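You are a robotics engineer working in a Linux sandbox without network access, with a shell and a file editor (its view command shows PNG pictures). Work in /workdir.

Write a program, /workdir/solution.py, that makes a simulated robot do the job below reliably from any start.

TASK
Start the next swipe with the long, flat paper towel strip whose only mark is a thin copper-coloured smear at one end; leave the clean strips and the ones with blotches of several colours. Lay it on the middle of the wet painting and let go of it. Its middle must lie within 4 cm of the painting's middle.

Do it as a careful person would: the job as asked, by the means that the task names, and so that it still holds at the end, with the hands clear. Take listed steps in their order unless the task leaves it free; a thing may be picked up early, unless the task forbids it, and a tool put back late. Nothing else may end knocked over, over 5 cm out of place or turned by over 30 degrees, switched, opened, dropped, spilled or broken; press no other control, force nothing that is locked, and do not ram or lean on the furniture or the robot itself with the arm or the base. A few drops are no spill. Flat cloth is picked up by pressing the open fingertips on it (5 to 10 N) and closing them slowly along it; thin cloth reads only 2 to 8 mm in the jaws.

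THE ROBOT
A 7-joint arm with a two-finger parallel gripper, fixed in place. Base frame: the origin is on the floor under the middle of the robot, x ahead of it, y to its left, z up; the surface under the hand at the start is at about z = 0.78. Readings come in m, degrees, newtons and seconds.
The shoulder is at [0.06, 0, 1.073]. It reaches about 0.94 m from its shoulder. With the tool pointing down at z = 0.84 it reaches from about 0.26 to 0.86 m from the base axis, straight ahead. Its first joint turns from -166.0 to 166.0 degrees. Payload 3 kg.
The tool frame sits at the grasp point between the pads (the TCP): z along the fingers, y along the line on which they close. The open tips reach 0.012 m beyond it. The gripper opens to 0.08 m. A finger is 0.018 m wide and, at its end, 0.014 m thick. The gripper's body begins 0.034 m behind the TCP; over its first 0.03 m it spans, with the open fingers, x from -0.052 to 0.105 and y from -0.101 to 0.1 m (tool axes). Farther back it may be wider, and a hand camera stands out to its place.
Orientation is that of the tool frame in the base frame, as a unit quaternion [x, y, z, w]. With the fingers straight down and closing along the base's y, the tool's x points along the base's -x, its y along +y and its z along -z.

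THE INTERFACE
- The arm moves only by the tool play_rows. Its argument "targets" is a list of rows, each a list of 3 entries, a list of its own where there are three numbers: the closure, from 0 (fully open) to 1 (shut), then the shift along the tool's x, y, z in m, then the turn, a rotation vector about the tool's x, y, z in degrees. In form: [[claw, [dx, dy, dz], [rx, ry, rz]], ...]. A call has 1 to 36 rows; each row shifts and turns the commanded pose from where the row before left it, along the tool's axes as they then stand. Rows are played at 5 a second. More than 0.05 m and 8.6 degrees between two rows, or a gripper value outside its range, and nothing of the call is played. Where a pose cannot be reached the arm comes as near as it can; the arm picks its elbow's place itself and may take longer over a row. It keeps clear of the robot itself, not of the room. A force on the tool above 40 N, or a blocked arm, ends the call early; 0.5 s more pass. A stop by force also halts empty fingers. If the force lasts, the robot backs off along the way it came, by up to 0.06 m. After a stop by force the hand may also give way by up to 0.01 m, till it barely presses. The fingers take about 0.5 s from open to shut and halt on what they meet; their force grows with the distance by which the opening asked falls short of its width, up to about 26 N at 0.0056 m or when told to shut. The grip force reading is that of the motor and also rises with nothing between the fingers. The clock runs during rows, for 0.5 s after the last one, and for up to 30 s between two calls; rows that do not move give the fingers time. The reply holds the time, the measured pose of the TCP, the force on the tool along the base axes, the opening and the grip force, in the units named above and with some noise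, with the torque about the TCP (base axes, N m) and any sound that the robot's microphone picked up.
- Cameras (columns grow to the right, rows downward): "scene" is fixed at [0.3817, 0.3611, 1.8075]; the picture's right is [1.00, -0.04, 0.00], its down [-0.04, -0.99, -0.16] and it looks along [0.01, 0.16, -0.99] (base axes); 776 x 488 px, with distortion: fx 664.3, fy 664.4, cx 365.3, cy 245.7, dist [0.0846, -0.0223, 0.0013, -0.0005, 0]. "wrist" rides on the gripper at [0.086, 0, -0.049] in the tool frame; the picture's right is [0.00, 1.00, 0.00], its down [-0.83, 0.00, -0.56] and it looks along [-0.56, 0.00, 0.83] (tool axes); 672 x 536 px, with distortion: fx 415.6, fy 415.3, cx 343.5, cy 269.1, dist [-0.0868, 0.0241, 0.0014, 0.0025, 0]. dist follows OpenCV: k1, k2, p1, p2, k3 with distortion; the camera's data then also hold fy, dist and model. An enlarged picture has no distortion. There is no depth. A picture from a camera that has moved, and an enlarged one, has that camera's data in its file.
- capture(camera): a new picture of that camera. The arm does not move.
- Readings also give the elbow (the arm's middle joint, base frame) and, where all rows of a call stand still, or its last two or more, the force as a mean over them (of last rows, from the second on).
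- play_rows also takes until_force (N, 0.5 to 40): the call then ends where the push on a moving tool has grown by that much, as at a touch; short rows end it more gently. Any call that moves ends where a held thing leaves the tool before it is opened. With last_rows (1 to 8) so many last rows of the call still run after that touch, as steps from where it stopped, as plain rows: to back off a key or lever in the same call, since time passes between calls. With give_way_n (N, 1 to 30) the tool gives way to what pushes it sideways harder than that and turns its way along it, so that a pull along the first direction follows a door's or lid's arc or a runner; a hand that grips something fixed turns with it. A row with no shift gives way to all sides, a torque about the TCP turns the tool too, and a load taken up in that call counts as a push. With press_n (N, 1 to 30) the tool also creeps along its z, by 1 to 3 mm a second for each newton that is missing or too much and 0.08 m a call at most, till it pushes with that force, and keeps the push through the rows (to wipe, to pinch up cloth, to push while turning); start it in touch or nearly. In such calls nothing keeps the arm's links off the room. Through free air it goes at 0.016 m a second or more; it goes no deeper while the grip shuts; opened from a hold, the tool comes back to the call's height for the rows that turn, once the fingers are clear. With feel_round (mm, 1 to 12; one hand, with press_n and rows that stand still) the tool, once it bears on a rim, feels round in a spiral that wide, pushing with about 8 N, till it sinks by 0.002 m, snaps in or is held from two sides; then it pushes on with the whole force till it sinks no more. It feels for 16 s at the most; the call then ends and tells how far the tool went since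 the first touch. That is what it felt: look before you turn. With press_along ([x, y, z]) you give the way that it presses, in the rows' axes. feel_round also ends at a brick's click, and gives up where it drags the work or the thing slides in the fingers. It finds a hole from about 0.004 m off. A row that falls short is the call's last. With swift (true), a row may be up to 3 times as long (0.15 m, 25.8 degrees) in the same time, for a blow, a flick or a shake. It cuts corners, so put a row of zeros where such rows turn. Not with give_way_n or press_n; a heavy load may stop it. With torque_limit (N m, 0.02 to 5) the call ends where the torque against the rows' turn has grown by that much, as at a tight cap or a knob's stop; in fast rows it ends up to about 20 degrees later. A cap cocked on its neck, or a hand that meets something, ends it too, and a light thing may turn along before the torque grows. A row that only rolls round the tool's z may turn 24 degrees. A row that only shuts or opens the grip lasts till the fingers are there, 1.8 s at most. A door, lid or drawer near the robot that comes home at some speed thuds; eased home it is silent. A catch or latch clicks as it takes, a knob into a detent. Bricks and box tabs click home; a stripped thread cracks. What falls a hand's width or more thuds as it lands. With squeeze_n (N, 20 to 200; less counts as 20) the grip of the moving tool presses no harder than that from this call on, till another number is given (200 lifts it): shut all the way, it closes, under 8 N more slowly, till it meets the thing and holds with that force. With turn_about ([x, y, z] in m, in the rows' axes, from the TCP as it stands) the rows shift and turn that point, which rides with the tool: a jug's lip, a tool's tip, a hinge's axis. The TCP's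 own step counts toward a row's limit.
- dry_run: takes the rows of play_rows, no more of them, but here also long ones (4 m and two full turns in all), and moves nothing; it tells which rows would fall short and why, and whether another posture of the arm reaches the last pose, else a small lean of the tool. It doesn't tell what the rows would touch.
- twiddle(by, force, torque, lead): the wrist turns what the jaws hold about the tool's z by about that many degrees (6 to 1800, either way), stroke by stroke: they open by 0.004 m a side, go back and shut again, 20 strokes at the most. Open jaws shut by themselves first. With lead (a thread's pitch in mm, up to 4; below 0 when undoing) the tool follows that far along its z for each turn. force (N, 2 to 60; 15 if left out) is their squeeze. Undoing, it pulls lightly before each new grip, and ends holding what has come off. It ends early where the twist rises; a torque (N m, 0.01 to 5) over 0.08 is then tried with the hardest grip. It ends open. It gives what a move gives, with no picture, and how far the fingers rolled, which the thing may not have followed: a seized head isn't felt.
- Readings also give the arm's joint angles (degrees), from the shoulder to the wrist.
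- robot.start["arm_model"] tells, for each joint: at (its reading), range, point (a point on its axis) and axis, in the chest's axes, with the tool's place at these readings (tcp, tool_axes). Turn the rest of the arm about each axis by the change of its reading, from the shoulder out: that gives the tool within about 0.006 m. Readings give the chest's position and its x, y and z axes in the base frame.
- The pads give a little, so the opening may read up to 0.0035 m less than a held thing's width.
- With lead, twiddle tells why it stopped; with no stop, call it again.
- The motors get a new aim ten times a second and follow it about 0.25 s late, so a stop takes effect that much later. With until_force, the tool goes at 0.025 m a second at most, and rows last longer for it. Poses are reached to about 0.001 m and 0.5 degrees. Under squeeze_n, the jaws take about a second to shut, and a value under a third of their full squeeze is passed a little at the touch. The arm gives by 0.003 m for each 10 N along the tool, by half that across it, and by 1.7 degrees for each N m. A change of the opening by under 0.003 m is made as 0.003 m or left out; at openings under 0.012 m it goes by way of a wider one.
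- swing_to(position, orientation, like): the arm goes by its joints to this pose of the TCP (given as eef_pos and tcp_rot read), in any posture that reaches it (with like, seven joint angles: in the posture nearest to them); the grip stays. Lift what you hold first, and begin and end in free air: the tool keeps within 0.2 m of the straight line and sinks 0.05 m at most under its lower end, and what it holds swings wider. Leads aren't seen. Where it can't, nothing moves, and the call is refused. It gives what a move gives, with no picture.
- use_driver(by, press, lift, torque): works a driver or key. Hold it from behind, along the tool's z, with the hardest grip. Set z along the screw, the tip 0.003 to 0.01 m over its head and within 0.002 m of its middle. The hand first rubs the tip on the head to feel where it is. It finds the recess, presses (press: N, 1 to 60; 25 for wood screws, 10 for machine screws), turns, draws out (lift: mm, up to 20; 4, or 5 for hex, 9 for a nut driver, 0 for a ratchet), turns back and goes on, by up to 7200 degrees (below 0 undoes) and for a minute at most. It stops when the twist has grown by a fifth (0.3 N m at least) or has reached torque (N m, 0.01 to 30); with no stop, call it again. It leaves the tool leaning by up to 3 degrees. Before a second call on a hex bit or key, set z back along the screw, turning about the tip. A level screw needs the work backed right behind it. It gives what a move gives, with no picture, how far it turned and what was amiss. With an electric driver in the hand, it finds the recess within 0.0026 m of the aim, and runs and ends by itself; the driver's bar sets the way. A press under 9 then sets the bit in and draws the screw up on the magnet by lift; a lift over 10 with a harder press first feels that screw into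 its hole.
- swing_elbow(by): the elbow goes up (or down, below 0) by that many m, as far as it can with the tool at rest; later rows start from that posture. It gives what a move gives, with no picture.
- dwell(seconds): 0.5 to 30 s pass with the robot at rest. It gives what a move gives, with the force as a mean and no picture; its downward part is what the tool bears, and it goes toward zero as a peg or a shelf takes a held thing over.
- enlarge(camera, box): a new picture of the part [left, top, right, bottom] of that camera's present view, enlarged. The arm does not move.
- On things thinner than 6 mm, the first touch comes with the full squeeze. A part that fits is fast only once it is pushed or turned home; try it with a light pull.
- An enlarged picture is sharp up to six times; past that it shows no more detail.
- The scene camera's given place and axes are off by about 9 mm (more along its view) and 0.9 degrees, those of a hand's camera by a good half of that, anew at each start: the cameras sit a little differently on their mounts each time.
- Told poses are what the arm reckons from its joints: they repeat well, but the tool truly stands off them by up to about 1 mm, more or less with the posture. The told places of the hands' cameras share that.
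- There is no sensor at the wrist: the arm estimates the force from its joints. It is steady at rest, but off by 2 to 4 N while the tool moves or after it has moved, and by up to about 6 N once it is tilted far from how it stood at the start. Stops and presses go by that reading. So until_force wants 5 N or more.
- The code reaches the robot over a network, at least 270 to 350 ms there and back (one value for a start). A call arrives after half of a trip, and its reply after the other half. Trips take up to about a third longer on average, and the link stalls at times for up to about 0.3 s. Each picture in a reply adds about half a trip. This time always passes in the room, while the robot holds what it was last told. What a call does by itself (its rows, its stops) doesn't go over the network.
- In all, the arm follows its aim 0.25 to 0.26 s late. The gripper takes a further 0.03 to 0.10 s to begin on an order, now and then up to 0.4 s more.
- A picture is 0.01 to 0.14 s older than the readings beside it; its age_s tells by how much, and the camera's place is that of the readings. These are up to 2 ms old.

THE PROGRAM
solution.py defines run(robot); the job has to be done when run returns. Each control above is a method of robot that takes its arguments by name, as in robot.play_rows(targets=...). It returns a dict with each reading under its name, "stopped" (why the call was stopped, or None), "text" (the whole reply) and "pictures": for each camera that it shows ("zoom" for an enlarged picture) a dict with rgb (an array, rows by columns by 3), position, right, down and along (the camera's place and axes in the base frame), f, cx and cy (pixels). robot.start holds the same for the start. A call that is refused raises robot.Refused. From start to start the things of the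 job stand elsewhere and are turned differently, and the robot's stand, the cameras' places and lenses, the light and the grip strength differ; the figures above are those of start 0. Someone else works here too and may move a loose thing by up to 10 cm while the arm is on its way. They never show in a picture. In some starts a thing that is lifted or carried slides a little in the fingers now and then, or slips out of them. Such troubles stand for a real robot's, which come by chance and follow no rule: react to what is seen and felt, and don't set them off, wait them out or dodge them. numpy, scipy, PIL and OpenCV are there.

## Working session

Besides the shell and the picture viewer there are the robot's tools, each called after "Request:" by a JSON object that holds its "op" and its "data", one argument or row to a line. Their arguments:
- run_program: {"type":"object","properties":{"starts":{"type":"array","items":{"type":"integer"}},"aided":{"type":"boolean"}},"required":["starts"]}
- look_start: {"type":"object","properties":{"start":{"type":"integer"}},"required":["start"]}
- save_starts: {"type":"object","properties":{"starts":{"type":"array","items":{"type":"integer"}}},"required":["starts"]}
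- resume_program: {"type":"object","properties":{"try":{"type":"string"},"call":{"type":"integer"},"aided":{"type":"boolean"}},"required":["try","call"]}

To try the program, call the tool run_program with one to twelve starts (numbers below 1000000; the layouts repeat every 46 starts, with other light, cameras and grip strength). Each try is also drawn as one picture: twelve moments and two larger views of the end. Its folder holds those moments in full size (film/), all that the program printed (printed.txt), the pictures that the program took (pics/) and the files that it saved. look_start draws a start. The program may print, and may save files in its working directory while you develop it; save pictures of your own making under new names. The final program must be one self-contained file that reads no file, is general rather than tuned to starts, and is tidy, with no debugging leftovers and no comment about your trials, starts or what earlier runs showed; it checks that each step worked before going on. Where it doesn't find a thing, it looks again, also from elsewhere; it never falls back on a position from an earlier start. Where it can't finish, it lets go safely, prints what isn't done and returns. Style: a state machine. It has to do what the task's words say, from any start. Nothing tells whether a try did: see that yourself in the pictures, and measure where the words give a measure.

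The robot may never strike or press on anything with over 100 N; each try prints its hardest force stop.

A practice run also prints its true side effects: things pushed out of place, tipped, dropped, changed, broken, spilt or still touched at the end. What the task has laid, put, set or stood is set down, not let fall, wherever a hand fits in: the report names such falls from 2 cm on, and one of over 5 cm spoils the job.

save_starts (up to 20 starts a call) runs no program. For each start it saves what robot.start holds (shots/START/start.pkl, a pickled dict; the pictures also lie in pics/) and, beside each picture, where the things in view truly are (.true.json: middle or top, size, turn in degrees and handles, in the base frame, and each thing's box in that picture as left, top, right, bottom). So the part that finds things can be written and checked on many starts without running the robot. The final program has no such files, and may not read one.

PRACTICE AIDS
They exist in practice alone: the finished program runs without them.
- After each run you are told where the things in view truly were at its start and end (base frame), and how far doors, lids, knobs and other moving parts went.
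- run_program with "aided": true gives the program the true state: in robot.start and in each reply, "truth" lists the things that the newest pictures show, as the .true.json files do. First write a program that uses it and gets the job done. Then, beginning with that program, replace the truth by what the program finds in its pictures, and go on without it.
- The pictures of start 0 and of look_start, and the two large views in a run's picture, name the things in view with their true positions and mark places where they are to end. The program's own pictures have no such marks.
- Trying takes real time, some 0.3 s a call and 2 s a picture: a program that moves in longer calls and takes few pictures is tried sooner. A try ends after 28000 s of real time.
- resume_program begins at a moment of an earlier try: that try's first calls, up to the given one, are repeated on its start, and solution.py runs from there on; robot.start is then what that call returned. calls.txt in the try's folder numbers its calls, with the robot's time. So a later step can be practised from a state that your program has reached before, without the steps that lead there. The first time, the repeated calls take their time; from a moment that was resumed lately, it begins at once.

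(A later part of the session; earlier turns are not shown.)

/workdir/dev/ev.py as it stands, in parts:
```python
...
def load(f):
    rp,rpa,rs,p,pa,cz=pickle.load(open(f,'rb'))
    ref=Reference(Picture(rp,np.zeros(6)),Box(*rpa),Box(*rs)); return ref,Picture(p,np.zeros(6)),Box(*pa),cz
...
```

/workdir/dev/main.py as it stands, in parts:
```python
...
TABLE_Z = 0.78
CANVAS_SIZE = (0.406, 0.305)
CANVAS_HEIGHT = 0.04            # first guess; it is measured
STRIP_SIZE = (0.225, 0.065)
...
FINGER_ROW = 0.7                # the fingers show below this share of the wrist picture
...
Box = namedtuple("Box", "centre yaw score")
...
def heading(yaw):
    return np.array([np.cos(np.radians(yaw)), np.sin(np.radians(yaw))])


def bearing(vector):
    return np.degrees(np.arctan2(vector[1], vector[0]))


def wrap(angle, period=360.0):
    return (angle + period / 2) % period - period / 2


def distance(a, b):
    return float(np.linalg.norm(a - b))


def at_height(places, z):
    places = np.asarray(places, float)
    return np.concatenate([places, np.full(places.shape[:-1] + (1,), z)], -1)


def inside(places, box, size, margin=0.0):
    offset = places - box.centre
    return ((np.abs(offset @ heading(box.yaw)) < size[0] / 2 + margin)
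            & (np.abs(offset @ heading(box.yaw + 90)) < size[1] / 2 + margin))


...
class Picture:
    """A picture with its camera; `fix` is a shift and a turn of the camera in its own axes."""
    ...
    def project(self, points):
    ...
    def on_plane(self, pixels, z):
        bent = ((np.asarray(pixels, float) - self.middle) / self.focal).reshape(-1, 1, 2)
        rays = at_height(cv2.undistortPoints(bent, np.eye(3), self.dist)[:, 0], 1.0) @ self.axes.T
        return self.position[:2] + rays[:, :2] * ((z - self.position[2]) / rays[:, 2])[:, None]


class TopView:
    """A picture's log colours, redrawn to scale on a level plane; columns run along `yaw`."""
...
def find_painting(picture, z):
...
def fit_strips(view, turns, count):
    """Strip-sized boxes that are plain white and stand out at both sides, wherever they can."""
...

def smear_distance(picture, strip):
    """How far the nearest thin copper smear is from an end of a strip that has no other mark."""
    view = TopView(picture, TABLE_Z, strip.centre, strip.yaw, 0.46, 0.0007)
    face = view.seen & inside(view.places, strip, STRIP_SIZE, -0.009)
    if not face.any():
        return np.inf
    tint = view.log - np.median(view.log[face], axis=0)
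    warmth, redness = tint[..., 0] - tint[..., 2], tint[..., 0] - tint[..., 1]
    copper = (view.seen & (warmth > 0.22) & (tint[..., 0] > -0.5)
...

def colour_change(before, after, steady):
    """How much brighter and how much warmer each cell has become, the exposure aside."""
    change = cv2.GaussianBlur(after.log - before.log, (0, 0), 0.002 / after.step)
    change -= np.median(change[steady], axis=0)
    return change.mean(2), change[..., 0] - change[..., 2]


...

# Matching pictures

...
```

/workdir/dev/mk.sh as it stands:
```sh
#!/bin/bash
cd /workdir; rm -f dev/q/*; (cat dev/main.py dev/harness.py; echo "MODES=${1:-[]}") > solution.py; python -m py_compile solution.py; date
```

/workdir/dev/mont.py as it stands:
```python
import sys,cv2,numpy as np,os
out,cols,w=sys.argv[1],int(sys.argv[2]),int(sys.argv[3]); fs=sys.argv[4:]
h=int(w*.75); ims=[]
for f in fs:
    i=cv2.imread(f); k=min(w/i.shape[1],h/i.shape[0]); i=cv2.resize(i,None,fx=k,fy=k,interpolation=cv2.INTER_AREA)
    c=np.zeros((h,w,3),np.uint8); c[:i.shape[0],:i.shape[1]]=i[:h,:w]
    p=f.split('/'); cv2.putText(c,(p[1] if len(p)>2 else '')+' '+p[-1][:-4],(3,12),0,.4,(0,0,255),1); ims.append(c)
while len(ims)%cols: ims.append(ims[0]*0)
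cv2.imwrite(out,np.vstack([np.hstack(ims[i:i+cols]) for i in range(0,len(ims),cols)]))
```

View /workdir/dev/o.png

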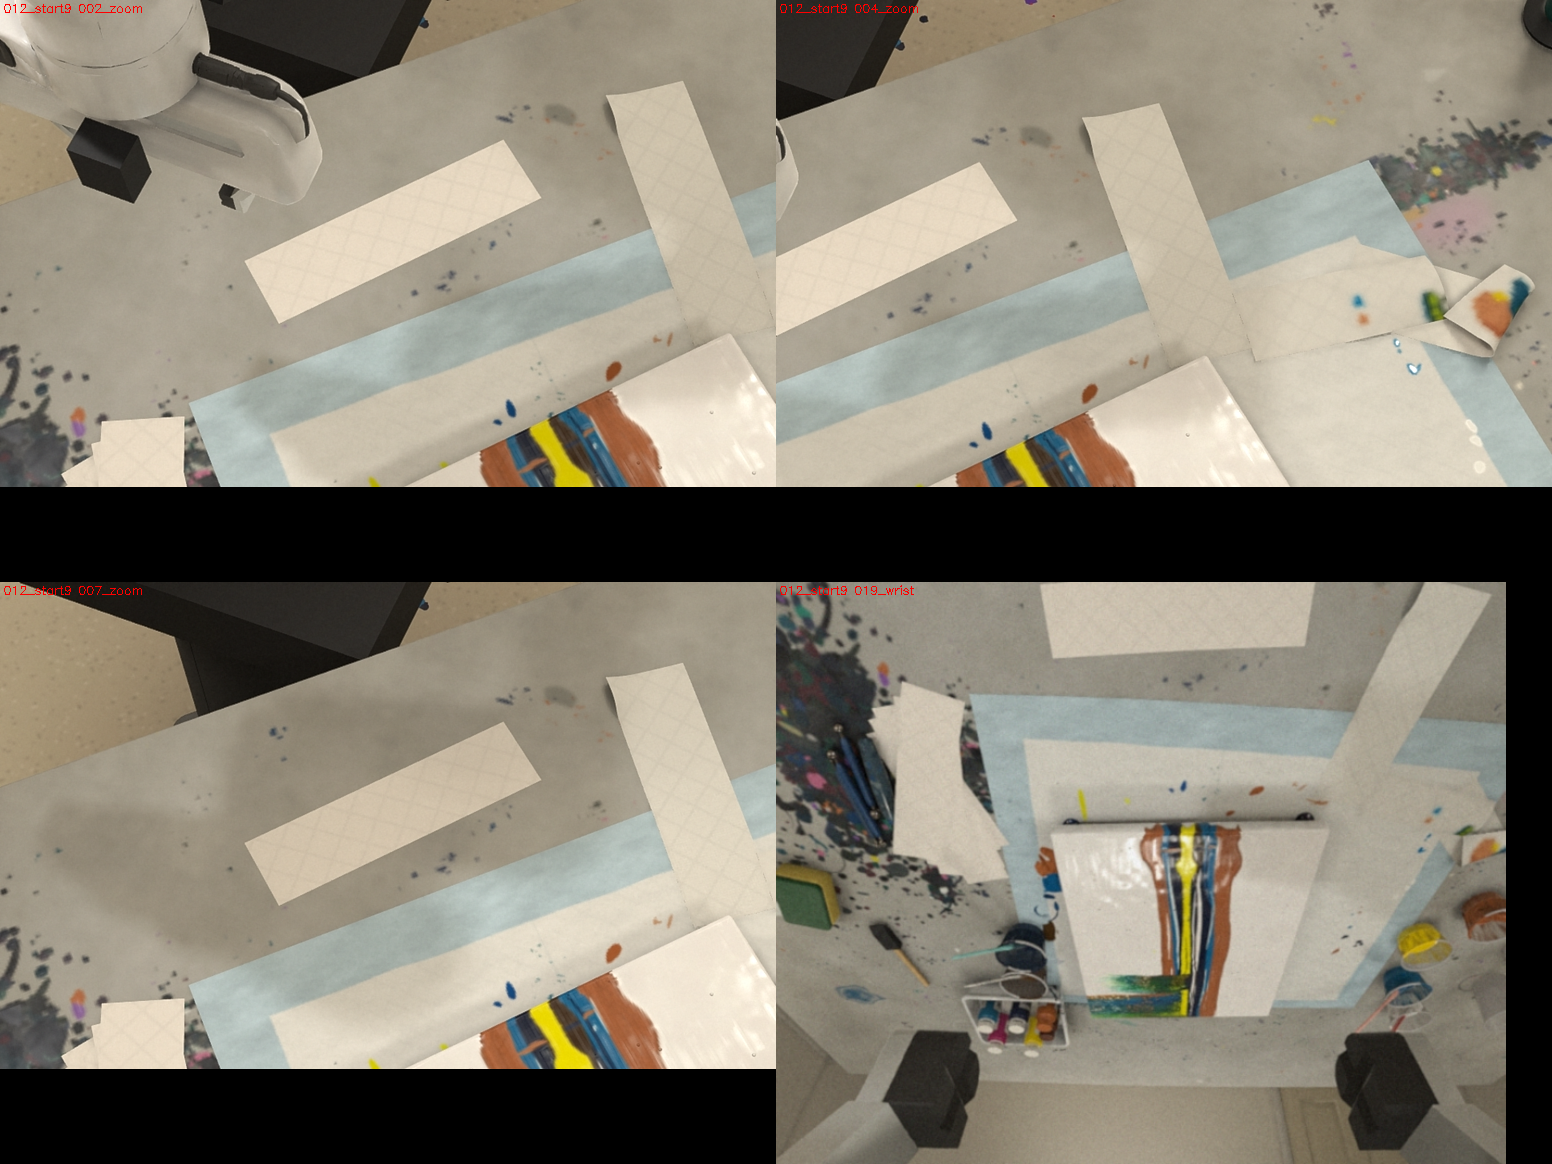

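```bash
cd /workdir; ls shots/9 shots/9/pics; cat > dev/t.py <<'E'
import sys,pickle,json,glob; sys.path.insert(0,'dev')
from main import *
def truth(s):
    o={}
    for f in glob.glob(f'shots/{s}/pics/*.true.json')+glob.glob(f'shots/{s}/*.true.json'):
        d=json.load(open(f)); d=d if isinstance(d,list) else d.get('things',d)
        for t in d: o.setdefault(t['name'],t)
    return o
print(truth(9)['wet painting'],truth(9)['copper-stained paper strip'])
E
python dev/t.py
```

```text
shots/9:
pics
start.pkl

shots/9/pics:
000_scene.json
000_scene.png
000_scene.true.json
000_wrist.json
000_wrist.png
000_wrist.true.json
{'name': 'wet painting', 'centre': [0.559, 0.622, 0.801], 'size': [0.406, 0.305, 0.04], 'yaw': -131.0, 'tilt': 0, 'foot_top_z': [0.781, 0.821], 'box': [535, 170, 700, 455]} {'name': 'copper-stained paper strip', 'centre': [0.202, 0.507, 0.781], 'corners': [[0.133, 0.413, 0.787], [0.312, 0.548, 0.782], [0.272, 0.601, 0.782], [0.093, 0.465, 0.78]], 'top_z': 0.787, 'own_corners': [[0.312, 0.548, 0.782], [0.272, 0.601, 0.782], [0.093, 0.465, 0.78], [0.133, 0.413, 0.787]], 'lies_open': 1.0}
```

```bash
cd /workdir; cat > dev/tr.py <<'E'
import sys,pickle,json,glob; sys.path.insert(0,'dev')
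from main import *
def truth(s):
    o={}
    for f in glob.glob(f'shots/{s}/pics/*.true.json'):
        d=json.load(open(f)); d=d if isinstance(d,list) else d.get('things',d)
        for t in d: o.setdefault(t['name'],t)
    return o
def boxes(s):
    t=truth(s); p=t.get('wet painting'); c=t.get('copper-stained paper strip')
    P=p and Box(np.array(p['centre'][:2]),p['yaw'],1)
    if c:
        k=np.array(c['own_corners'])[:,:2]; S=Box(k.mean(0),bearing(k[0]+k[1]-k[2]-k[3]),1)
    else: S=None
    return P,S
def start(s): return pickle.load(open(f'shots/{s}/start.pkl','rb'))
def loadpic(f):
    d=json.load(open(f[:-4]+'.json')); d['rgb']=cv2.imread(f)[...,::-1].copy()
    if 'wrist' in f: d['clear_rows']=FINGER_ROW
    return d
E
cat > dev/t.py <<'E'
from tr import *
tiles=[]
for s in range(34):
    P,S=boxes(s)
    if not(P and S): print(s,'-'); continue
    end=S.centre+0.112*heading(S.yaw)
    def gap(q):
        o=q-P.centre; return max(abs(o@heading(P.yaw))-.203,abs(o@heading(P.yaw+90))-.1525)
    o=P.centre-S.centre
    g=[gap(end+k*heading(S.yaw+90)) for k in(-.04,0,.033)]
    pic=Picture(start(s)['pictures']['scene'],np.zeros(6))
    print(s,'%.3f %.3f'%(o@heading(S.yaw+7.7),o@heading(S.yaw+97.7)),round(wrap(P.yaw-S.yaw-7.7)),np.round(g,3),'px/mm %.2f'%(pic.focal[0]/distance(pic.position,at_height(end,.78))/1000))
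    v=TopView(pic,TABLE_Z,end,S.yaw,0.16,0.001)
    t=np.ascontiguousarray(np.clip(np.exp(v.log)-8,0,255).astype(np.uint8)); cv2.putText(t,str(s),(3,14),0,.5,(255,0,0)); tiles.append(t)
while len(tiles)%9: tiles.append(tiles[0]*0)
cv2.imwrite('dev/o.png',np.vstack([np.hstack(tiles[i:i+9]) for i in range(0,len(tiles),9)])[...,::-1])
E
python dev/t.py; cat runs/012_start9/pics/004_zoom.json
```

```text
0 0.374 -0.126 -4 [0.069 0.066 0.064] px/mm 0.63
1 0.381 -0.076 -3 [0.073 0.07  0.067] px/mm 0.63
2 0.457 -0.107 178 [0.15  0.146 0.143] px/mm 0.51
3 0.383 -0.070 -1 [0.074 0.069 0.065] px/mm 0.64
4 0.417 -0.154 -9 [0.12  0.121 0.121] px/mm 0.60
5 0.380 -0.105 -8 [0.075 0.075 0.076] px/mm 0.60
6 0.373 -0.155 8 [0.047 0.036 0.055] px/mm 0.47
7 0.480 -0.125 8 [0.158 0.147 0.138] px/mm 0.56
8 0.433 -0.075 -177 [0.123 0.115 0.109] px/mm 0.48
9 0.334 -0.170 -176 [0.016 0.018 0.05 ] px/mm 0.36
10 0.407 -0.156 -178 [0.094 0.088 0.082] px/mm 0.48
11 0.442 -0.103 170 [0.137 0.138 0.139] px/mm 0.32
12 0.422 -0.104 -180 [0.113 0.108 0.103] px/mm 0.61
13 0.404 -0.150 170 [0.107 0.109 0.11 ] px/mm 0.39
14 0.373 -0.082 -180 [0.065 0.059 0.055] px/mm 0.43
15 0.367 -0.147 -176 [0.051 0.042 0.035] px/mm 0.35
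16 0.368 -0.127 1 [0.058 0.052 0.047] px/mm 0.52
17 0.415 -0.111 -168 [0.088 0.074 0.063] px/mm 0.52
18 0.373 -0.118 7 [0.054 0.044 0.036] px/mm 0.53
19 0.384 -0.116 -2 [0.077 0.073 0.07 ] px/mm 0.37
20 0.414 -0.125 -92 [0.158 0.154 0.151] px/mm 0.52
21 0.446 -0.144 -15 [0.149 0.154 0.158] px/mm 0.40
22 0.375 -0.079 -1 [0.067 0.062 0.058] px/mm 0.53
23 0.374 -0.112 5 [0.059 0.05  0.043] px/mm 0.42
24 0.387 -0.135 -12 [0.089 0.092 0.094] px/mm 0.59
25 0.441 -0.103 5 [0.127 0.118 0.11 ] px/mm 0.57
26 0.388 -0.134 11 [0.059 0.046 0.049] px/mm 0.56
27 0.444 -0.183 -1 [0.138 0.133 0.129] px/mm 0.58
28 0.388 -0.131 165 [0.09  0.095 0.099] px/mm 0.53
29 0.487 -0.124 171 [0.185 0.185 0.186] px/mm 0.41
30 0.445 -0.188 -179 [0.133 0.127 0.122] px/mm 0.36
31 0.417 -0.132 -4 [0.113 0.11  0.108] px/mm 0.34
32 0.456 -0.115 -6 [0.152 0.15  0.149] px/mm 0.51
33 0.408 -0.145 -9 [0.11  0.111 0.111] px/mm 0.35
{"position": [0.782, 0.5544, 1.7353], "right": [-0.3729, 0.9279, 0.0], "down": [0.8646, 0.3475, -0.363], "along": [-0.3368, -0.1354, -0.9318], "f": 1446.7, "cx": 148.1, "cy": 460.0, "age_s": 0.026}
```

View /workdir/dev/o.png

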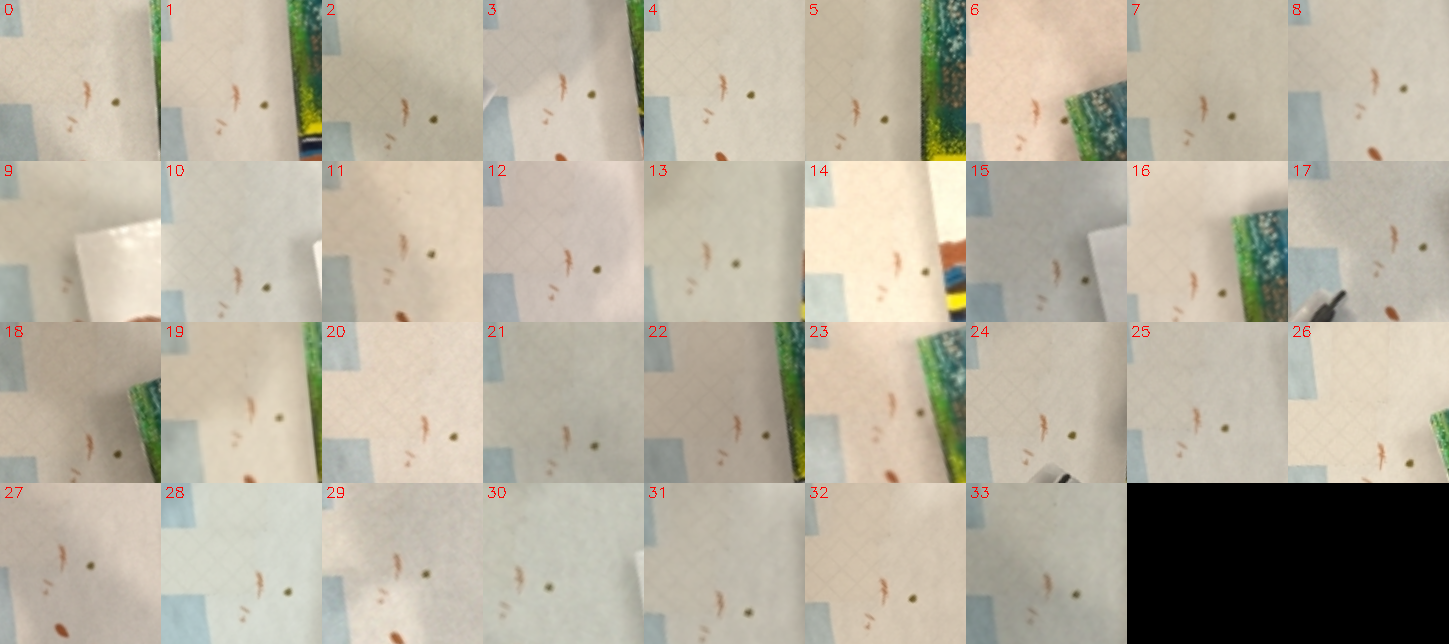

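```bash
cd /workdir; cut -c1-230 runs/012_start3/log.txt; cd runs/012_start3/pics; ls *.png | tr '\n' ' '; cd /workdir; python dev/mont.py dev/o.png 3 520 $(ls runs/012_start3/pics/*.png | tail -n +3 | head -9)
```

```text
  smear [0.0999 0.4531] 0.42 0.1136
survey t 0.0 [0.2608 0.4091 0.9869] op 0.08 P (array([0.5117, 0.7379]), 43.5, 0.86) S None cz 0.8200 he 0.0000 lead 0.017  
  smear [0.1599 0.4956] 0.51 0.0393
survey t 10.2 [0.3637 0.1011 1.0693] op 0.08 P (array([0.5117, 0.7378]), 43.5, 0.86) S (array([0.1599, 0.4956]), 38.0, 0.51) cz 0.8200 he 0.0000 lead 0.017  
  match 97  match 47  match None  match 120  column 360.0
measure t 28.1 [0.1207 0.464  0.9997] op 0.08 P (array([0.5218, 0.7281]), 43.5, 0.85) S (array([0.2044, 0.5101]), 37.0, 0.81) cz 0.8209 he 0.0000 lead 0.017  {'scene': array([ 0.0039,  0.0013,  0.0144,  0.0005,  0.0102, -0.0019]),
approach t 35.4 [0.1649 0.4802 0.8605] op 0.08 P (array([0.5218, 0.7281]), 43.5, 0.85) S (array([0.2044, 0.5101]), 38.0, 0.67) cz 0.8209 he 0.0000 lead 0.017  
pinch t 53.9 [0.191  0.5006 0.9213] op 0.0019 P (array([0.5218, 0.7281]), 43.5, 0.85) S (array([0.2044, 0.5101]), 38.0, 0.67) cz 0.8209 he -0.0001 lead 0.017  
  match 17carry t 59.7 [0.5127 0.7135 0.9218] op 0.0019 P (array([0.5218, 0.7281]), 43.5, 0.85) S (array([0.2044, 0.5101]), 38.0, 0.67) cz 0.8209 he -0.0001 lead 0.017 Pose(place=array([0.5127, 0.7137]), z=np.float64(0.84532780185
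lay t 67.6 [0.4917 0.6796 0.9446] op 0.0559 P (array([0.5218, 0.7281]), 43.5, 0.85) S (array([0.2044, 0.5101]), 38.0, 0.67) cz 0.8209 he -0.0001 lead 0.017  
  match 67inspect t 72.0 [0.3643 0.1002 1.0724] op 0.08 P (array([0.5218, 0.7281]), 43.5, 0.85) S (array([0.5188, 0.7317]), 51.0, 0.9) cz 0.8209 he -0.0001 lead 0.017  
000_scene.png 000_wrist.png 001_scene.png 002_zoom.png 005_scene.png 006_zoom.png 009_zoom.png 013_wrist.png 015_wrist.png 016_zoom.png 019_wrist.png 031_zoom.png 038_zoom.png 
```

View /workdir/dev/o.png

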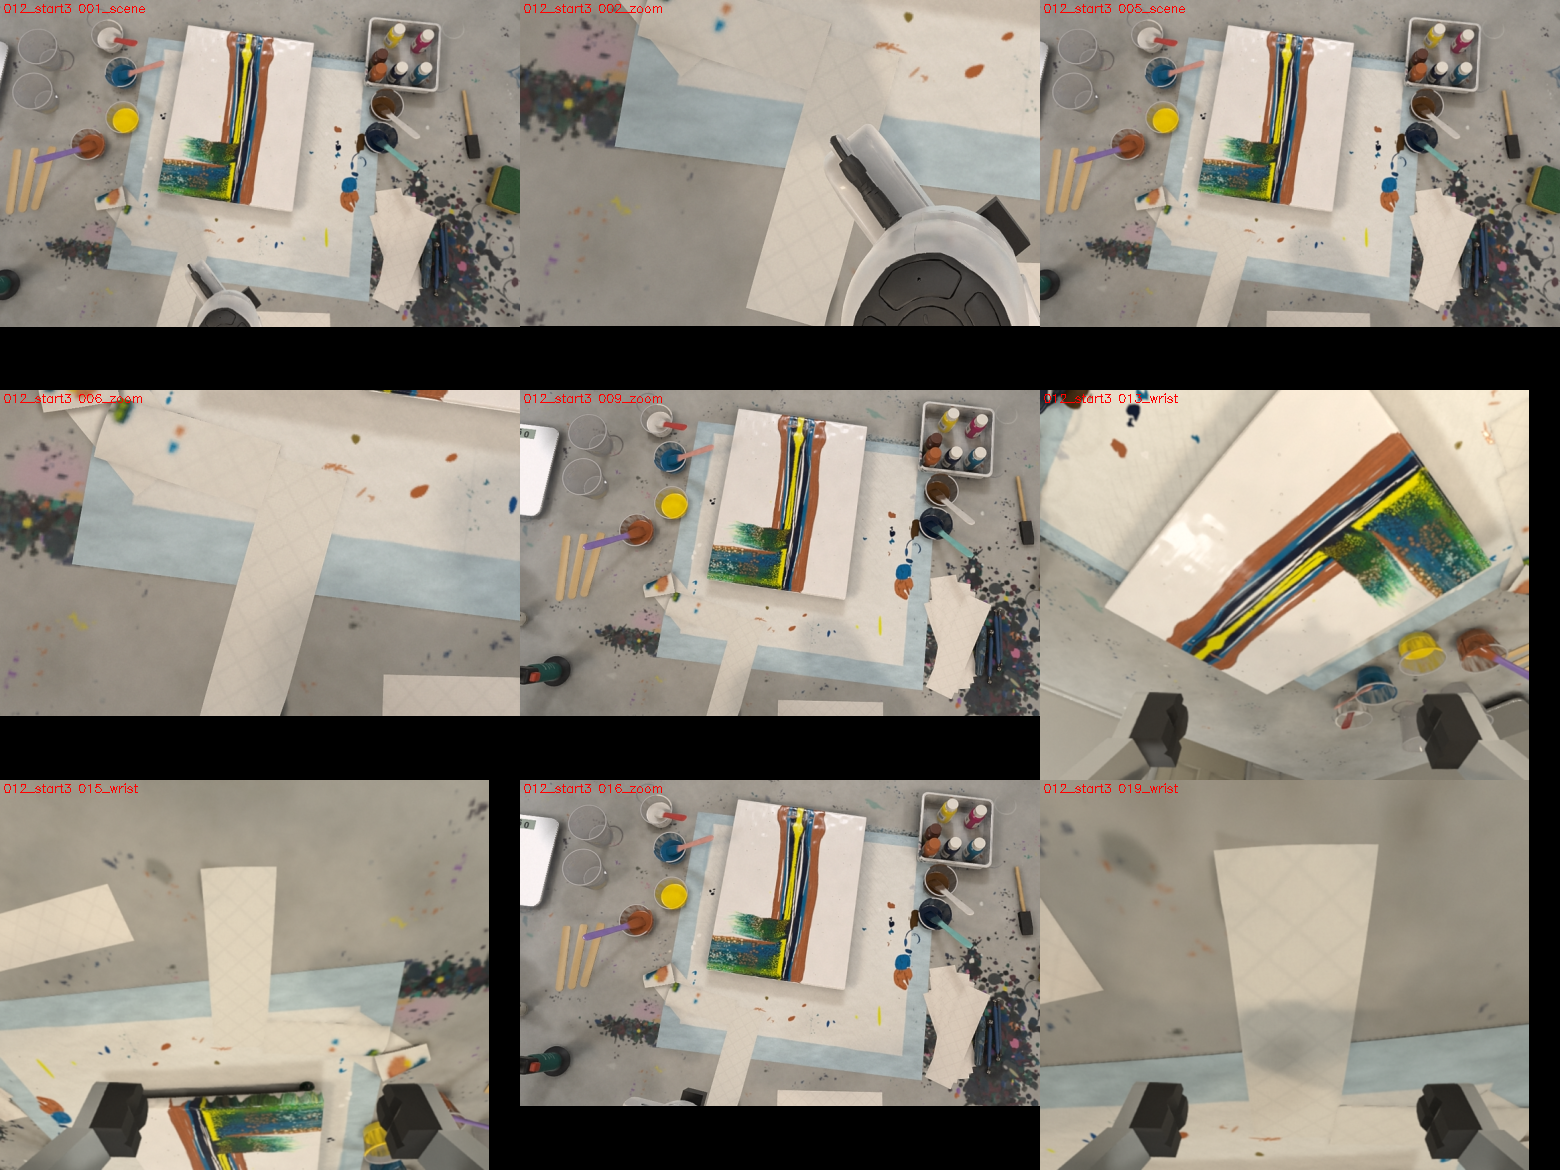

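```bash
cd /workdir; cat > dev/t.py <<'E'
from tr import *
tiles=[]
for d in sorted(glob.glob('runs/01[12]_start*')):
    s=int(d.split('start')[1]); P,S=boxes(s%46)
    end=S.centre+0.112*heading(S.yaw)
    for f in sorted(glob.glob(d+'/pics/*_wrist.png')):
        pic=Picture(loadpic(f),np.zeros(6))
        v=TopView(pic,TABLE_Z,end,S.yaw,0.12,0.0007)
        if not v.seen[v.half,v.half]: continue
        t=np.ascontiguousarray(np.clip(np.exp(v.log)-8,0,255).astype(np.uint8)); cv2.putText(t,f'{s} {f[-13:-10]} {smear_distance(pic,S):.3f}',(3,14),0,.5,(255,0,0)); tiles.append(t)
while len(tiles)%8: tiles.append(tiles[0]*0)
cv2.imwrite('dev/o.png',np.vstack([np.hstack(tiles[i:i+8]) for i in range(0,len(tiles),8)])[...,::-1])
E
python dev/t.py
```

```text
(no output)
```

View /workdir/dev/o.png

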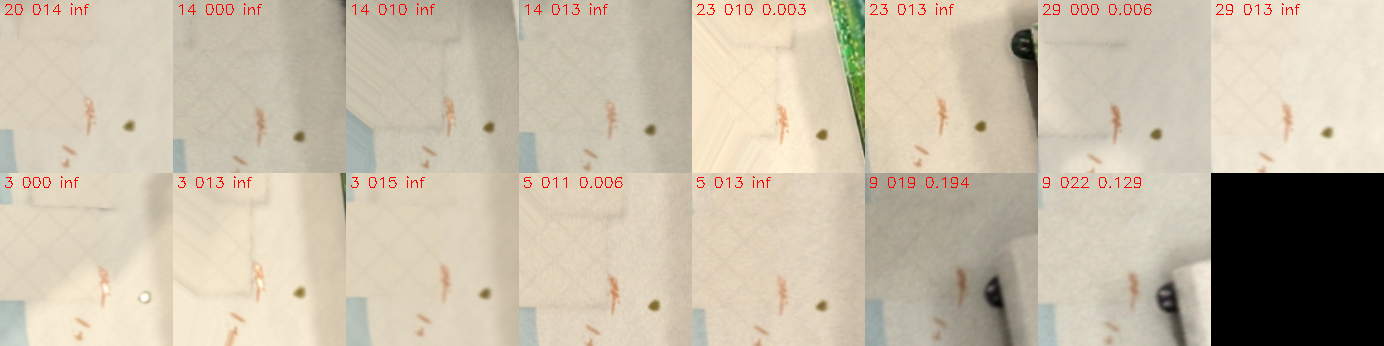

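```bash
cd /workdir; python - <<'E'
s=open('dev/main.py').read()
a=s.index('def smear_distance'); b=s.index('def colour_change')
s=s[:a]+'''def strip_ends(strip):
    """Places along both short edges."""
    return np.array([strip.centre + along * STRIP_SIZE[0] * heading(strip.yaw)
                     + across * STRIP_SIZE[1] * heading(strip.yaw + 90)
                     for along in (-0.5, 0.5) for across in np.linspace(-0.5, 0.5, 7)])


def smear_distance(picture, strip, painting):
    """How far the nearest thin copper smear is from an end of a strip that has no other mark."""
    view = TopView(picture, TABLE_Z, strip.centre, strip.yaw, 0.46, 0.0007)
    bare = view.seen
    if painting:
        pixels = picture.project(at_height(painting.centre, TABLE_Z + CANVAS_HEIGHT))
        cover = painting._replace(centre=picture.on_plane(pixels, TABLE_Z)[0])
        bare = bare & ~inside(view.places, cover, CANVAS_SIZE, 0.005)
    face = bare & inside(view.places, strip, STRIP_SIZE, -0.012)
    if not face.any():
        return np.inf
    tint = cv2.GaussianBlur(view.log - np.median(view.log[face], axis=0), (0, 0), 1.0)
    ground = cv2.medianBlur(np.uint8(np.clip(100 * tint + 200, 0, 255)), 31) / 100 - 2
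    red, green, blue = np.moveaxis(tint - ground, 2, 0)
    copper = (bare & (red - blue > 0.12) & (red > -0.5)
              & (red - green > 0.35 * (red - blue)) & (red - green < 0.95 * (red - blue)))
    blotches = face & (np.ptp(tint, axis=2) > 0.35) & ~copper
    if blotches.sum() * view.step ** 2 > 2e-5:
        return np.inf
    white = (np.ptp(tint, axis=2) < 0.18) & (tint[..., 0] > -0.6)
    labels, _ = ndimage.label(ndimage.binary_closing(copper, iterations=2))
    nearest = np.inf
    for label in np.nonzero(np.bincount(labels.ravel())[1:] * view.step ** 2 > 3e-5)[0] + 1:
        mark = labels == label
        length = max(cv2.minAreaRect(np.argwhere(mark).astype(np.float32))[1]) * view.step
        if not 0.019 < length < 0.07 or mark.sum() * view.step ** 2 > length ** 2 / 3:
            continue
        rim = ndimage.maximum_filter(mark, 17) & ~ndimage.maximum_filter(mark, 7)
        if white[rim].mean() > 0.8:
            gaps = np.linalg.norm(strip_ends(strip) - view.places[mark].mean(0), axis=1)
            nearest = min(nearest, gaps.min())
    return nearest


'''+s[b:]
open('dev/main.py','w').write(s)
E
cat > dev/t.py <<'E'
from tr import *
import time
from multiprocessing import Pool
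cv2.setNumThreads(1)
def name(b,S):
    o=b.centre-S.centre; u,v=o@heading(S.yaw+7.7),o@heading(S.yaw+97.7)
    return 'T' if np.hypot(u,v)<.09 else 'clean' if np.hypot(u+.07,v+.216)<.07 else 'stack' if np.hypot(u-.12,v+.47)<.09 else '?%.2f,%.2f'%(u,v)
def one(a):
    s,f=a; P,S=boxes(s%46); pic=Picture(loadpic(f),np.zeros(6))
    view=TopView(pic,TABLE_Z,S.centre,0.0,1.3,0.0025)
    if not view.seen.any(): return ''
    pa=find_painting(pic,.82) if 'shots' in f else P
    return f'{s} {f[-13:-8]}: '+' '.join('%s(%.2f)=%.3f'%(name(b,S),b.score,smear_distance(pic,b,pa)) for b in fit_strips(view,np.arange(-90,90,2),5))
jobs=[(s,f'shots/{s}/pics/000_scene.png') for s in range(34)]
for d in sorted(glob.glob('runs/01[12]_start*')):
    jobs+=[(int(d.split('start')[1]),f) for f in sorted(glob.glob(d+'/pics/*_wrist.png'))]
with Pool(8) as p: print('\n'.join(r for r in p.map(one,jobs) if '=' in r))
E
time python dev/t.py
```

```text
0 000_s: clean(1.19)=0.177 T(0.81)=0.009 ?0.44,-0.32(0.42)=inf stack(0.37)=inf
1 000_s: clean(1.15)=0.173 T(0.83)=inf stack(0.39)=inf
2 000_s: clean(1.10)=0.176 T(0.77)=0.005 stack(0.38)=0.058
3 000_s: ?-0.11,0.03(0.43)=0.114
4 000_s: clean(0.97)=0.170 T(0.81)=0.001
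5 000_s: clean(1.19)=0.177 T(0.84)=0.008 stack(0.41)=inf ?0.20,0.10(0.36)=inf
6 000_s: T(0.85)=inf stack(0.40)=inf
7 000_s: clean(1.21)=0.175 T(0.82)=0.006
8 000_s: clean(1.07)=inf T(0.82)=inf stack(0.37)=0.058
9 000_s: clean(1.09)=inf T(0.75)=inf
10 000_s: clean(1.21)=inf T(0.82)=inf stack(0.39)=0.079
11 000_s: clean(1.21)=inf T(0.78)=inf
12 000_s: clean(1.22)=0.177 T(0.83)=0.005 ?0.43,0.11(0.40)=inf
13 000_s: clean(1.21)=inf T(0.84)=inf stack(0.37)=inf
14 000_s: clean(1.11)=inf T(0.81)=inf
15 000_s: T(0.82)=inf stack(0.37)=0.078
16 000_s: clean(1.20)=inf T(0.85)=inf stack(0.40)=0.082
17 000_s: T(0.81)=inf stack(0.37)=0.066
18 000_s: T(0.81)=inf
19 000_s: clean(1.06)=inf T(0.76)=inf
20 000_s: clean(1.17)=inf T(0.83)=inf stack(0.44)=0.080
21 000_s: clean(1.18)=inf T(0.81)=inf
22 000_s: clean(1.11)=inf T(0.83)=inf stack(0.40)=0.080
23 000_s: clean(1.13)=inf T(0.77)=inf
24 000_s: T(0.83)=0.010
25 000_s: clean(1.17)=inf T(0.81)=inf
26 000_s: clean(1.02)=0.174 T(0.80)=0.006
27 000_s: clean(1.04)=inf T(0.74)=0.006
28 000_s: clean(1.13)=inf T(0.79)=inf
29 000_s: T(0.80)=inf
30 000_s: clean(1.21)=inf T(0.83)=inf stack(0.36)=0.074
31 000_s: clean(1.22)=inf T(0.83)=inf
32 000_s: clean(1.14)=0.178 T(0.84)=inf stack(0.37)=0.076
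33 000_s: clean(1.18)=inf T(0.78)=inf
20 000_w: T(0.81)=inf
20 014_w: T(0.79)=0.004 clean(0.47)=0.170
20 018_w: T(0.57)=inf ?-0.14,0.02(0.37)=inf
14 000_w: T(0.76)=0.005 clean(0.60)=0.170
14 013_w: T(0.77)=0.004 clean(0.47)=0.168
14 017_w: T(0.55)=inf ?-0.14,0.02(0.40)=inf
23 000_w: clean(0.83)=inf
23 013_w: T(0.77)=0.006 clean(0.39)=0.167
23 017_w: T(0.60)=inf ?-0.15,0.02(0.37)=inf
29 010_w: ?0.42,-0.33(0.39)=inf
29 013_w: T(0.83)=0.003 clean(0.48)=0.174
29 017_w: T(0.61)=inf ?-0.16,0.02(0.41)=inf
3 000_w: clean(1.09)=inf
3 015_w: T(0.82)=inf clean(0.59)=inf
3 019_w: T(0.60)=inf ?-0.14,0.02(0.42)=inf
5 000_w: T(0.36)=inf
5 013_w: T(0.80)=0.002 clean(0.61)=0.173
5 017_w: T(0.62)=inf ?-0.14,0.01(0.40)=inf
9 000_w: stack(0.37)=inf
9 019_w: T(0.58)=0.005 stack(0.41)=inf
9 022_w: T(0.80)=inf
real	2m47.498s
user	5m27.432s
sys	0m3.188s
```

```bash
cd /workdir; nproc; cat > dev/t.py <<'E'
from tr import *
jobs=[(s,f'shots/{s}/pics/000_scene.png') for s in range(0,34,2)]
for d in sorted(glob.glob('runs/01[12]_start*')):
    jobs+=[(int(d.split('start')[1]),f) for f in sorted(glob.glob(d+'/pics/*_wrist.png'))+sorted(glob.glob(d+'/pics/*_zoom.png'))[:2]]
for s,f in jobs:
    P,strip=boxes(s%46); picture=Picture(loadpic(f),np.zeros(6))
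    end=strip.centre+0.112*heading(strip.yaw)-.02*heading(strip.yaw+90)
    view = TopView(picture, TABLE_Z, end, strip.yaw, 0.12, 0.0007)
    if not view.seen[view.half,view.half]: continue
    tint = cv2.GaussianBlur(view.log - np.median(view.log[view.seen], axis=0), (0, 0), 1.0)
    ground = cv2.medianBlur(np.uint8(np.clip(100 * tint + 200, 0, 255)), 31) / 100 - 2
    red, green, blue = np.moveaxis(tint - ground, 2, 0)
    copper = (view.seen & (red - blue > 0.12) & (red > -0.5) & (red - green > 0.35 * (red - blue)) & (red - green < 0.95 * (red - blue)))
    labels, n = ndimage.label(ndimage.binary_closing(copper, iterations=2)); out=[]
    for l in range(1,n+1):
        m=labels==l
        if m.sum()<30: continue
        pk=(red-blue)[m].max(); L,W=sorted(cv2.minAreaRect(np.argwhere(m).astype(np.float32))[1])[::-1]
        out.append((L,'L%.0f W%.0f A%.0f pk%.2f eqW%.1f ratio%.2f red%.2f g%.2f'%(L*.7,W*.7,m.sum()*.49,pk,(red-blue)[m].sum()/pk/L*.7,(red-green)[m].sum()/(red-blue)[m].sum(),red[m].mean(),ground[m][:,0].mean())))
    print(s,f[-13:-8],' | '.join(o[1] for o in sorted(out)[::-1][:2]))
E
python dev/t.py
```

```text
2
0 000_s L22 W6 A105 pk0.35 eqW2.9 ratio0.57 red-0.09 g0.01 | L6 W3 A15 pk0.17 eqW2.2 ratio0.50 red-0.09 g0.00
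2 000_s L21 W7 A111 pk0.38 eqW3.1 ratio0.54 red-0.11 g-0.01
4 000_s L22 W7 A104 pk0.36 eqW2.9 ratio0.55 red-0.10 g-0.01 | L13 W8 A88 pk0.93 eqW3.7 ratio0.54 red-0.19 g0.01
6 000_s L18 W6 A93 pk0.31 eqW3.5 ratio0.57 red-0.09 g-0.01 | L10 W6 A31 pk0.16 eqW2.7 ratio0.86 red0.25 g-0.87
8 000_s L17 W10 A142 pk0.76 eqW4.1 ratio0.57 red-0.19 g-0.00 | L16 W6 A83 pk0.26 eqW3.8 ratio0.59 red-0.10 g-0.00
10 000_s L18 W6 A88 pk0.26 eqW3.5 ratio0.61 red-0.11 g-0.01
12 000_s L21 W7 A110 pk0.36 eqW3.2 ratio0.57 red-0.10 g-0.00
14 000_s L18 W6 A65 pk0.41 eqW2.2 ratio0.59 red-0.09 g-0.18 | L15 W6 A75 pk0.23 eqW3.7 ratio0.62 red-0.09 g-0.01
16 000_s L18 W6 A90 pk0.27 eqW3.5 ratio0.59 red-0.09 g0.02 | L14 W3 A37 pk0.18 eqW2.1 ratio0.92 red0.22 g-0.68
18 000_s L20 W6 A97 pk0.32 eqW3.2 ratio0.56 red-0.09 g-0.03
20 000_s L18 W6 A94 pk0.29 eqW3.5 ratio0.58 red-0.10 g-0.00
22 000_s L18 W6 A87 pk0.28 eqW3.4 ratio0.58 red-0.10 g-0.01
24 000_s L23 W7 A118 pk0.39 eqW3.0 ratio0.56 red-0.09 g-0.01
26 000_s L23 W6 A107 pk0.36 eqW2.8 ratio0.57 red-0.10 g0.00
28 000_s L17 W6 A88 pk0.28 eqW3.7 ratio0.57 red-0.09 g-0.00
30 000_s L13 W5 A54 pk0.17 eqW3.5 ratio0.55 red-0.11 g-0.01
32 000_s L19 W7 A100 pk0.32 eqW3.4 ratio0.57 red-0.11 g0.00
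20 014_w L21 W5 A77 pk0.27 eqW2.4 ratio0.63 red-0.03 g-0.00 | L8 W3 A24 pk0.21 eqW2.2 ratio0.57 red-0.07 g-0.00
20 /004_ L25 W7 A121 pk0.49 eqW2.6 ratio0.58 red-0.07 g-0.01 | L9 W3 A28 pk0.26 eqW2.1 ratio0.56 red-0.07 g-0.01
14 000_w L18 W6 A84 pk0.31 eqW2.9 ratio0.61 red-0.05 g0.00 | L8 W3 A21 pk0.22 eqW2.1 ratio0.55 red-0.08 g0.01
14 010_w L25 W6 A99 pk0.34 eqW2.4 ratio0.57 red-0.01 g0.01 | L9 W3 A23 pk0.23 eqW2.0 ratio0.56 red-0.07 g0.01
14 013_w L21 W6 A77 pk0.27 eqW2.4 ratio0.62 red-0.04 g0.01 | L8 W3 A22 pk0.20 eqW2.1 ratio0.55 red-0.07 g0.01
14 /002_ L25 W6 A114 pk0.51 eqW2.5 ratio0.57 red-0.07 g-0.01 | L12 W5 A53 pk0.63 eqW2.5 ratio0.60 red-0.09 g-0.17
14 /004_ L25 W6 A115 pk0.50 eqW2.5 ratio0.57 red-0.07 g-0.01 | L10 W5 A51 pk0.64 eqW2.8 ratio0.61 red-0.09 g-0.17
23 010_w L25 W6 A104 pk0.40 eqW2.5 ratio0.59 red-0.04 g0.05
23 013_w L24 W6 A104 pk0.43 eqW2.3 ratio0.56 red-0.05 g0.03 | L9 W3 A25 pk0.23 eqW2.1 ratio0.55 red-0.07 g0.03
23 /002_ L16 W11 A134 pk1.07 eqW5.1 ratio0.53 red-0.18 g-0.01 | L9 W3 A27 pk0.26 eqW2.1 ratio0.54 red-0.07 g-0.01
23 /004_ L25 W6 A115 pk0.49 eqW2.5 ratio0.56 red-0.07 g0.01 | L16 W11 A134 pk1.06 eqW5.1 ratio0.54 red-0.18 g-0.00
29 000_w L25 W6 A118 pk0.45 eqW2.7 ratio0.58 red-0.07 g-0.02 | L8 W3 A19 pk0.19 eqW2.1 ratio0.54 red-0.07 g0.08
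29 013_w L21 W6 A95 pk0.32 eqW2.8 ratio0.62 red-0.06 g-0.01 | L8 W3 A21 pk0.20 eqW2.1 ratio0.56 red-0.08 g-0.00
29 /002_ L25 W7 A123 pk0.54 eqW2.6 ratio0.56 red-0.08 g-0.03 | L15 W11 A130 pk0.98 eqW5.7 ratio0.54 red-0.18 g0.10
3 000_w L11 W5 A46 pk0.24 eqW3.2 ratio0.65 red-0.02 g0.03 | L9 W3 A24 pk0.23 eqW2.0 ratio0.59 red-0.07 g0.07
3 013_w L11 W6 A57 pk0.31 eqW3.1 ratio0.53 red0.00 g0.00 | L9 W3 A26 pk0.24 eqW2.1 ratio0.57 red-0.07 g0.02
3 015_w L17 W6 A78 pk0.28 eqW3.1 ratio0.63 red-0.05 g-0.00 | L8 W3 A20 pk0.19 eqW2.2 ratio0.57 red-0.08 g0.00
3 /002_ L26 W7 A123 pk0.55 eqW2.5 ratio0.55 red-0.06 g-0.03 | L12 W6 A61 pk1.04 eqW3.0 ratio0.53 red-0.16 g0.02
3 /006_ L26 W7 A122 pk0.54 eqW2.5 ratio0.56 red-0.06 g-0.00 | L12 W6 A61 pk1.05 eqW3.0 ratio0.53 red-0.16 g0.00
5 011_w L25 W6 A115 pk0.47 eqW2.5 ratio0.57 red-0.05 g-0.01 | L9 W3 A27 pk0.24 eqW2.2 ratio0.57 red-0.06 g0.00
5 013_w L22 W6 A89 pk0.26 eqW2.8 ratio0.62 red-0.04 g-0.01 | L8 W3 A23 pk0.20 eqW2.2 ratio0.54 red-0.07 g-0.01
5 /004_ L25 W6 A119 pk0.51 eqW2.5 ratio0.56 red-0.07 g0.01 | L10 W3 A28 pk0.26 eqW2.1 ratio0.54 red-0.08 g0.02
9 019_w L23 W6 A115 pk0.37 eqW2.9 ratio0.56 red-0.08 g-0.10
9 022_w L18 W6 A91 pk0.29 eqW3.5 ratio0.57 red-0.07 g-0.07
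9 /002_ L9 W3 A28 pk0.27 eqW2.1 ratio0.57 red-0.06 g-0.15 | L9 W3 A24 pk0.35 eqW1.8 ratio0.59 red-0.16 g0.12
9 /004_ L10 W3 A24 pk0.35 eqW1.8 ratio0.59 red-0.16 g0.12 | L9 W3 A28 pk0.27 eqW2.1 ratio0.57 red-0.07 g-0.15
```

```bash
cd /workdir; python - <<'E'
s=open('dev/main.py').read()
s=s.replace('''    copper = (bare & (red - blue > 0.12) & (red > -0.5)
              & (red - green > 0.35 * (red - blue)) & (red - green < 0.95 * (red - blue)))''','''    copper = (bare & (red - blue > 0.1) & (red > -0.5)
              & (red - green > 0.35 * (red - blue)) & (red - green < 0.85 * (red - blue)))''')
s=s.replace('''    white = (np.ptp(tint, axis=2) < 0.18) & (tint[..., 0] > -0.6)
    labels, _''','''    white = (np.ptp(tint, axis=2) < 0.18) & (tint[..., 0] > -0.3)
    labels, _''')
s=s.replace('''        length = max(cv2.minAreaRect(np.argwhere(mark).astype(np.float32))[1]) * view.step
        if not 0.019 < length < 0.07 or mark.sum() * view.step ** 2 > length ** 2 / 3:
''','''        width, length = sorted(cv2.minAreaRect(np.float32(view.places[mark]))[1])
        if not max(0.015, 2.3 * width) < length < 0.07:
''')
open('dev/main.py','w').write(s)
E
cat > dev/t5.py <<'E'
from tr import *
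import os
from multiprocessing import Pool
cv2.setNumThreads(1)
def name(b,S):
    o=b.centre-S.centre; u,v=o@heading(S.yaw+7.7),o@heading(S.yaw+97.7)
    return 'T' if np.hypot(u,v)<.09 else 'clean' if np.hypot(u+.07,v+.216)<.07 else 'stack' if np.hypot(u-.12,v+.47)<.09 else '?%.2f,%.2f'%(u,v)
def one(a):
    s,f=a; P,S=boxes(s%46); pic=Picture(loadpic(f),np.zeros(6)); c='dev/cache/'+f.replace('/','_')+'.pkl'
    if not os.path.exists(c):
        view=TopView(pic,TABLE_Z,S.centre,0.0,1.3,0.0025)
        if not view.seen.any(): return ''
        pickle.dump((find_painting(pic,.82) if 'shots' in f else P,fit_strips(view,np.arange(-90,90,2),5)),open(c,'wb'))
    pa,bs=pickle.load(open(c,'rb'))
    r=[(name(b,S),smear_distance(pic,b,pa)) for b in bs]
    return f'{s}/{os.path.basename(f)[:5]}: '+' '.join('%s=%.3f'%x for x in r if x[0]=='T' or x[1]<.16)
jobs=[(s,f'shots/{s}/pics/000_scene.png') for s in range(34)]
for d in sorted(glob.glob('runs/01[12]_start*')):
    jobs+=[(int(d.split('start')[1]),f) for f in sorted(glob.glob(d+'/pics/*_wrist.png'))[:-1 if not d.endswith('t9') else None]+sorted(glob.glob(d+'/pics/*_zoom.png'))[:3]]
with Pool(2) as p: print('; '.join(r for r in p.map(one,jobs) if '=' in r))
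E
mkdir -p dev/cache; time python dev/t5.py
```

```text
0/000_s: T=0.008; 1/000_s: T=0.004; 2/000_s: T=0.005; 3/000_s: ?-0.11,0.03=0.114; 4/000_s: T=0.002; 5/000_s: T=0.008; 6/000_s: T=0.009; 7/000_s: T=0.006; 8/000_s: T=0.005; 9/000_s: T=inf; 10/000_s: T=0.007 stack=0.079; 11/000_s: T=inf; 12/000_s: T=0.004; 13/000_s: T=0.011; 14/000_s: T=0.006; 15/000_s: T=0.007 stack=0.079; 16/000_s: T=0.009; 17/000_s: T=0.009 stack=0.066; 18/000_s: T=0.000; 19/000_s: T=0.005; 20/000_s: T=0.008; 21/000_s: T=0.004; 22/000_s: T=0.005; 23/000_s: T=0.006; 24/000_s: T=0.010; 25/000_s: T=0.007; 26/000_s: T=0.007; 27/000_s: T=0.005; 28/000_s: T=0.003; 29/000_s: T=0.008; 30/000_s: T=inf stack=0.074; 31/000_s: T=0.008; 32/000_s: T=0.007 stack=0.076; 33/000_s: T=0.005; 20/000_w: T=inf; 20/014_w: T=0.004; 20/002_z: T=inf; 20/004_z: T=0.008; 14/000_w: T=0.005; 14/013_w: T=0.004; 14/002_z: T=0.003; 14/004_z: T=0.005; 14/006_z: T=0.006; 23/013_w: T=0.006; 23/002_z: T=inf; 23/004_z: T=0.006; 23/006_z: T=0.006; 29/013_w: T=0.002; 29/002_z: T=0.008; 29/006_z: T=0.005; 3/015_w: T=0.004; 3/002_z: ?-0.11,0.03=0.114; 3/006_z: T=0.030; 3/009_z: T=0.046; 5/000_w: T=inf; 5/013_w: T=0.002; 5/002_z: T=inf; 5/004_z: T=0.007; 9/019_w: T=0.005; 9/022_w: T=0.006; 9/002_z: T=inf; 9/004_z: T=inf; 9/007_z: T=inf
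real	3m9.651s
user	6m11.445s
sys	0m3.294s
```

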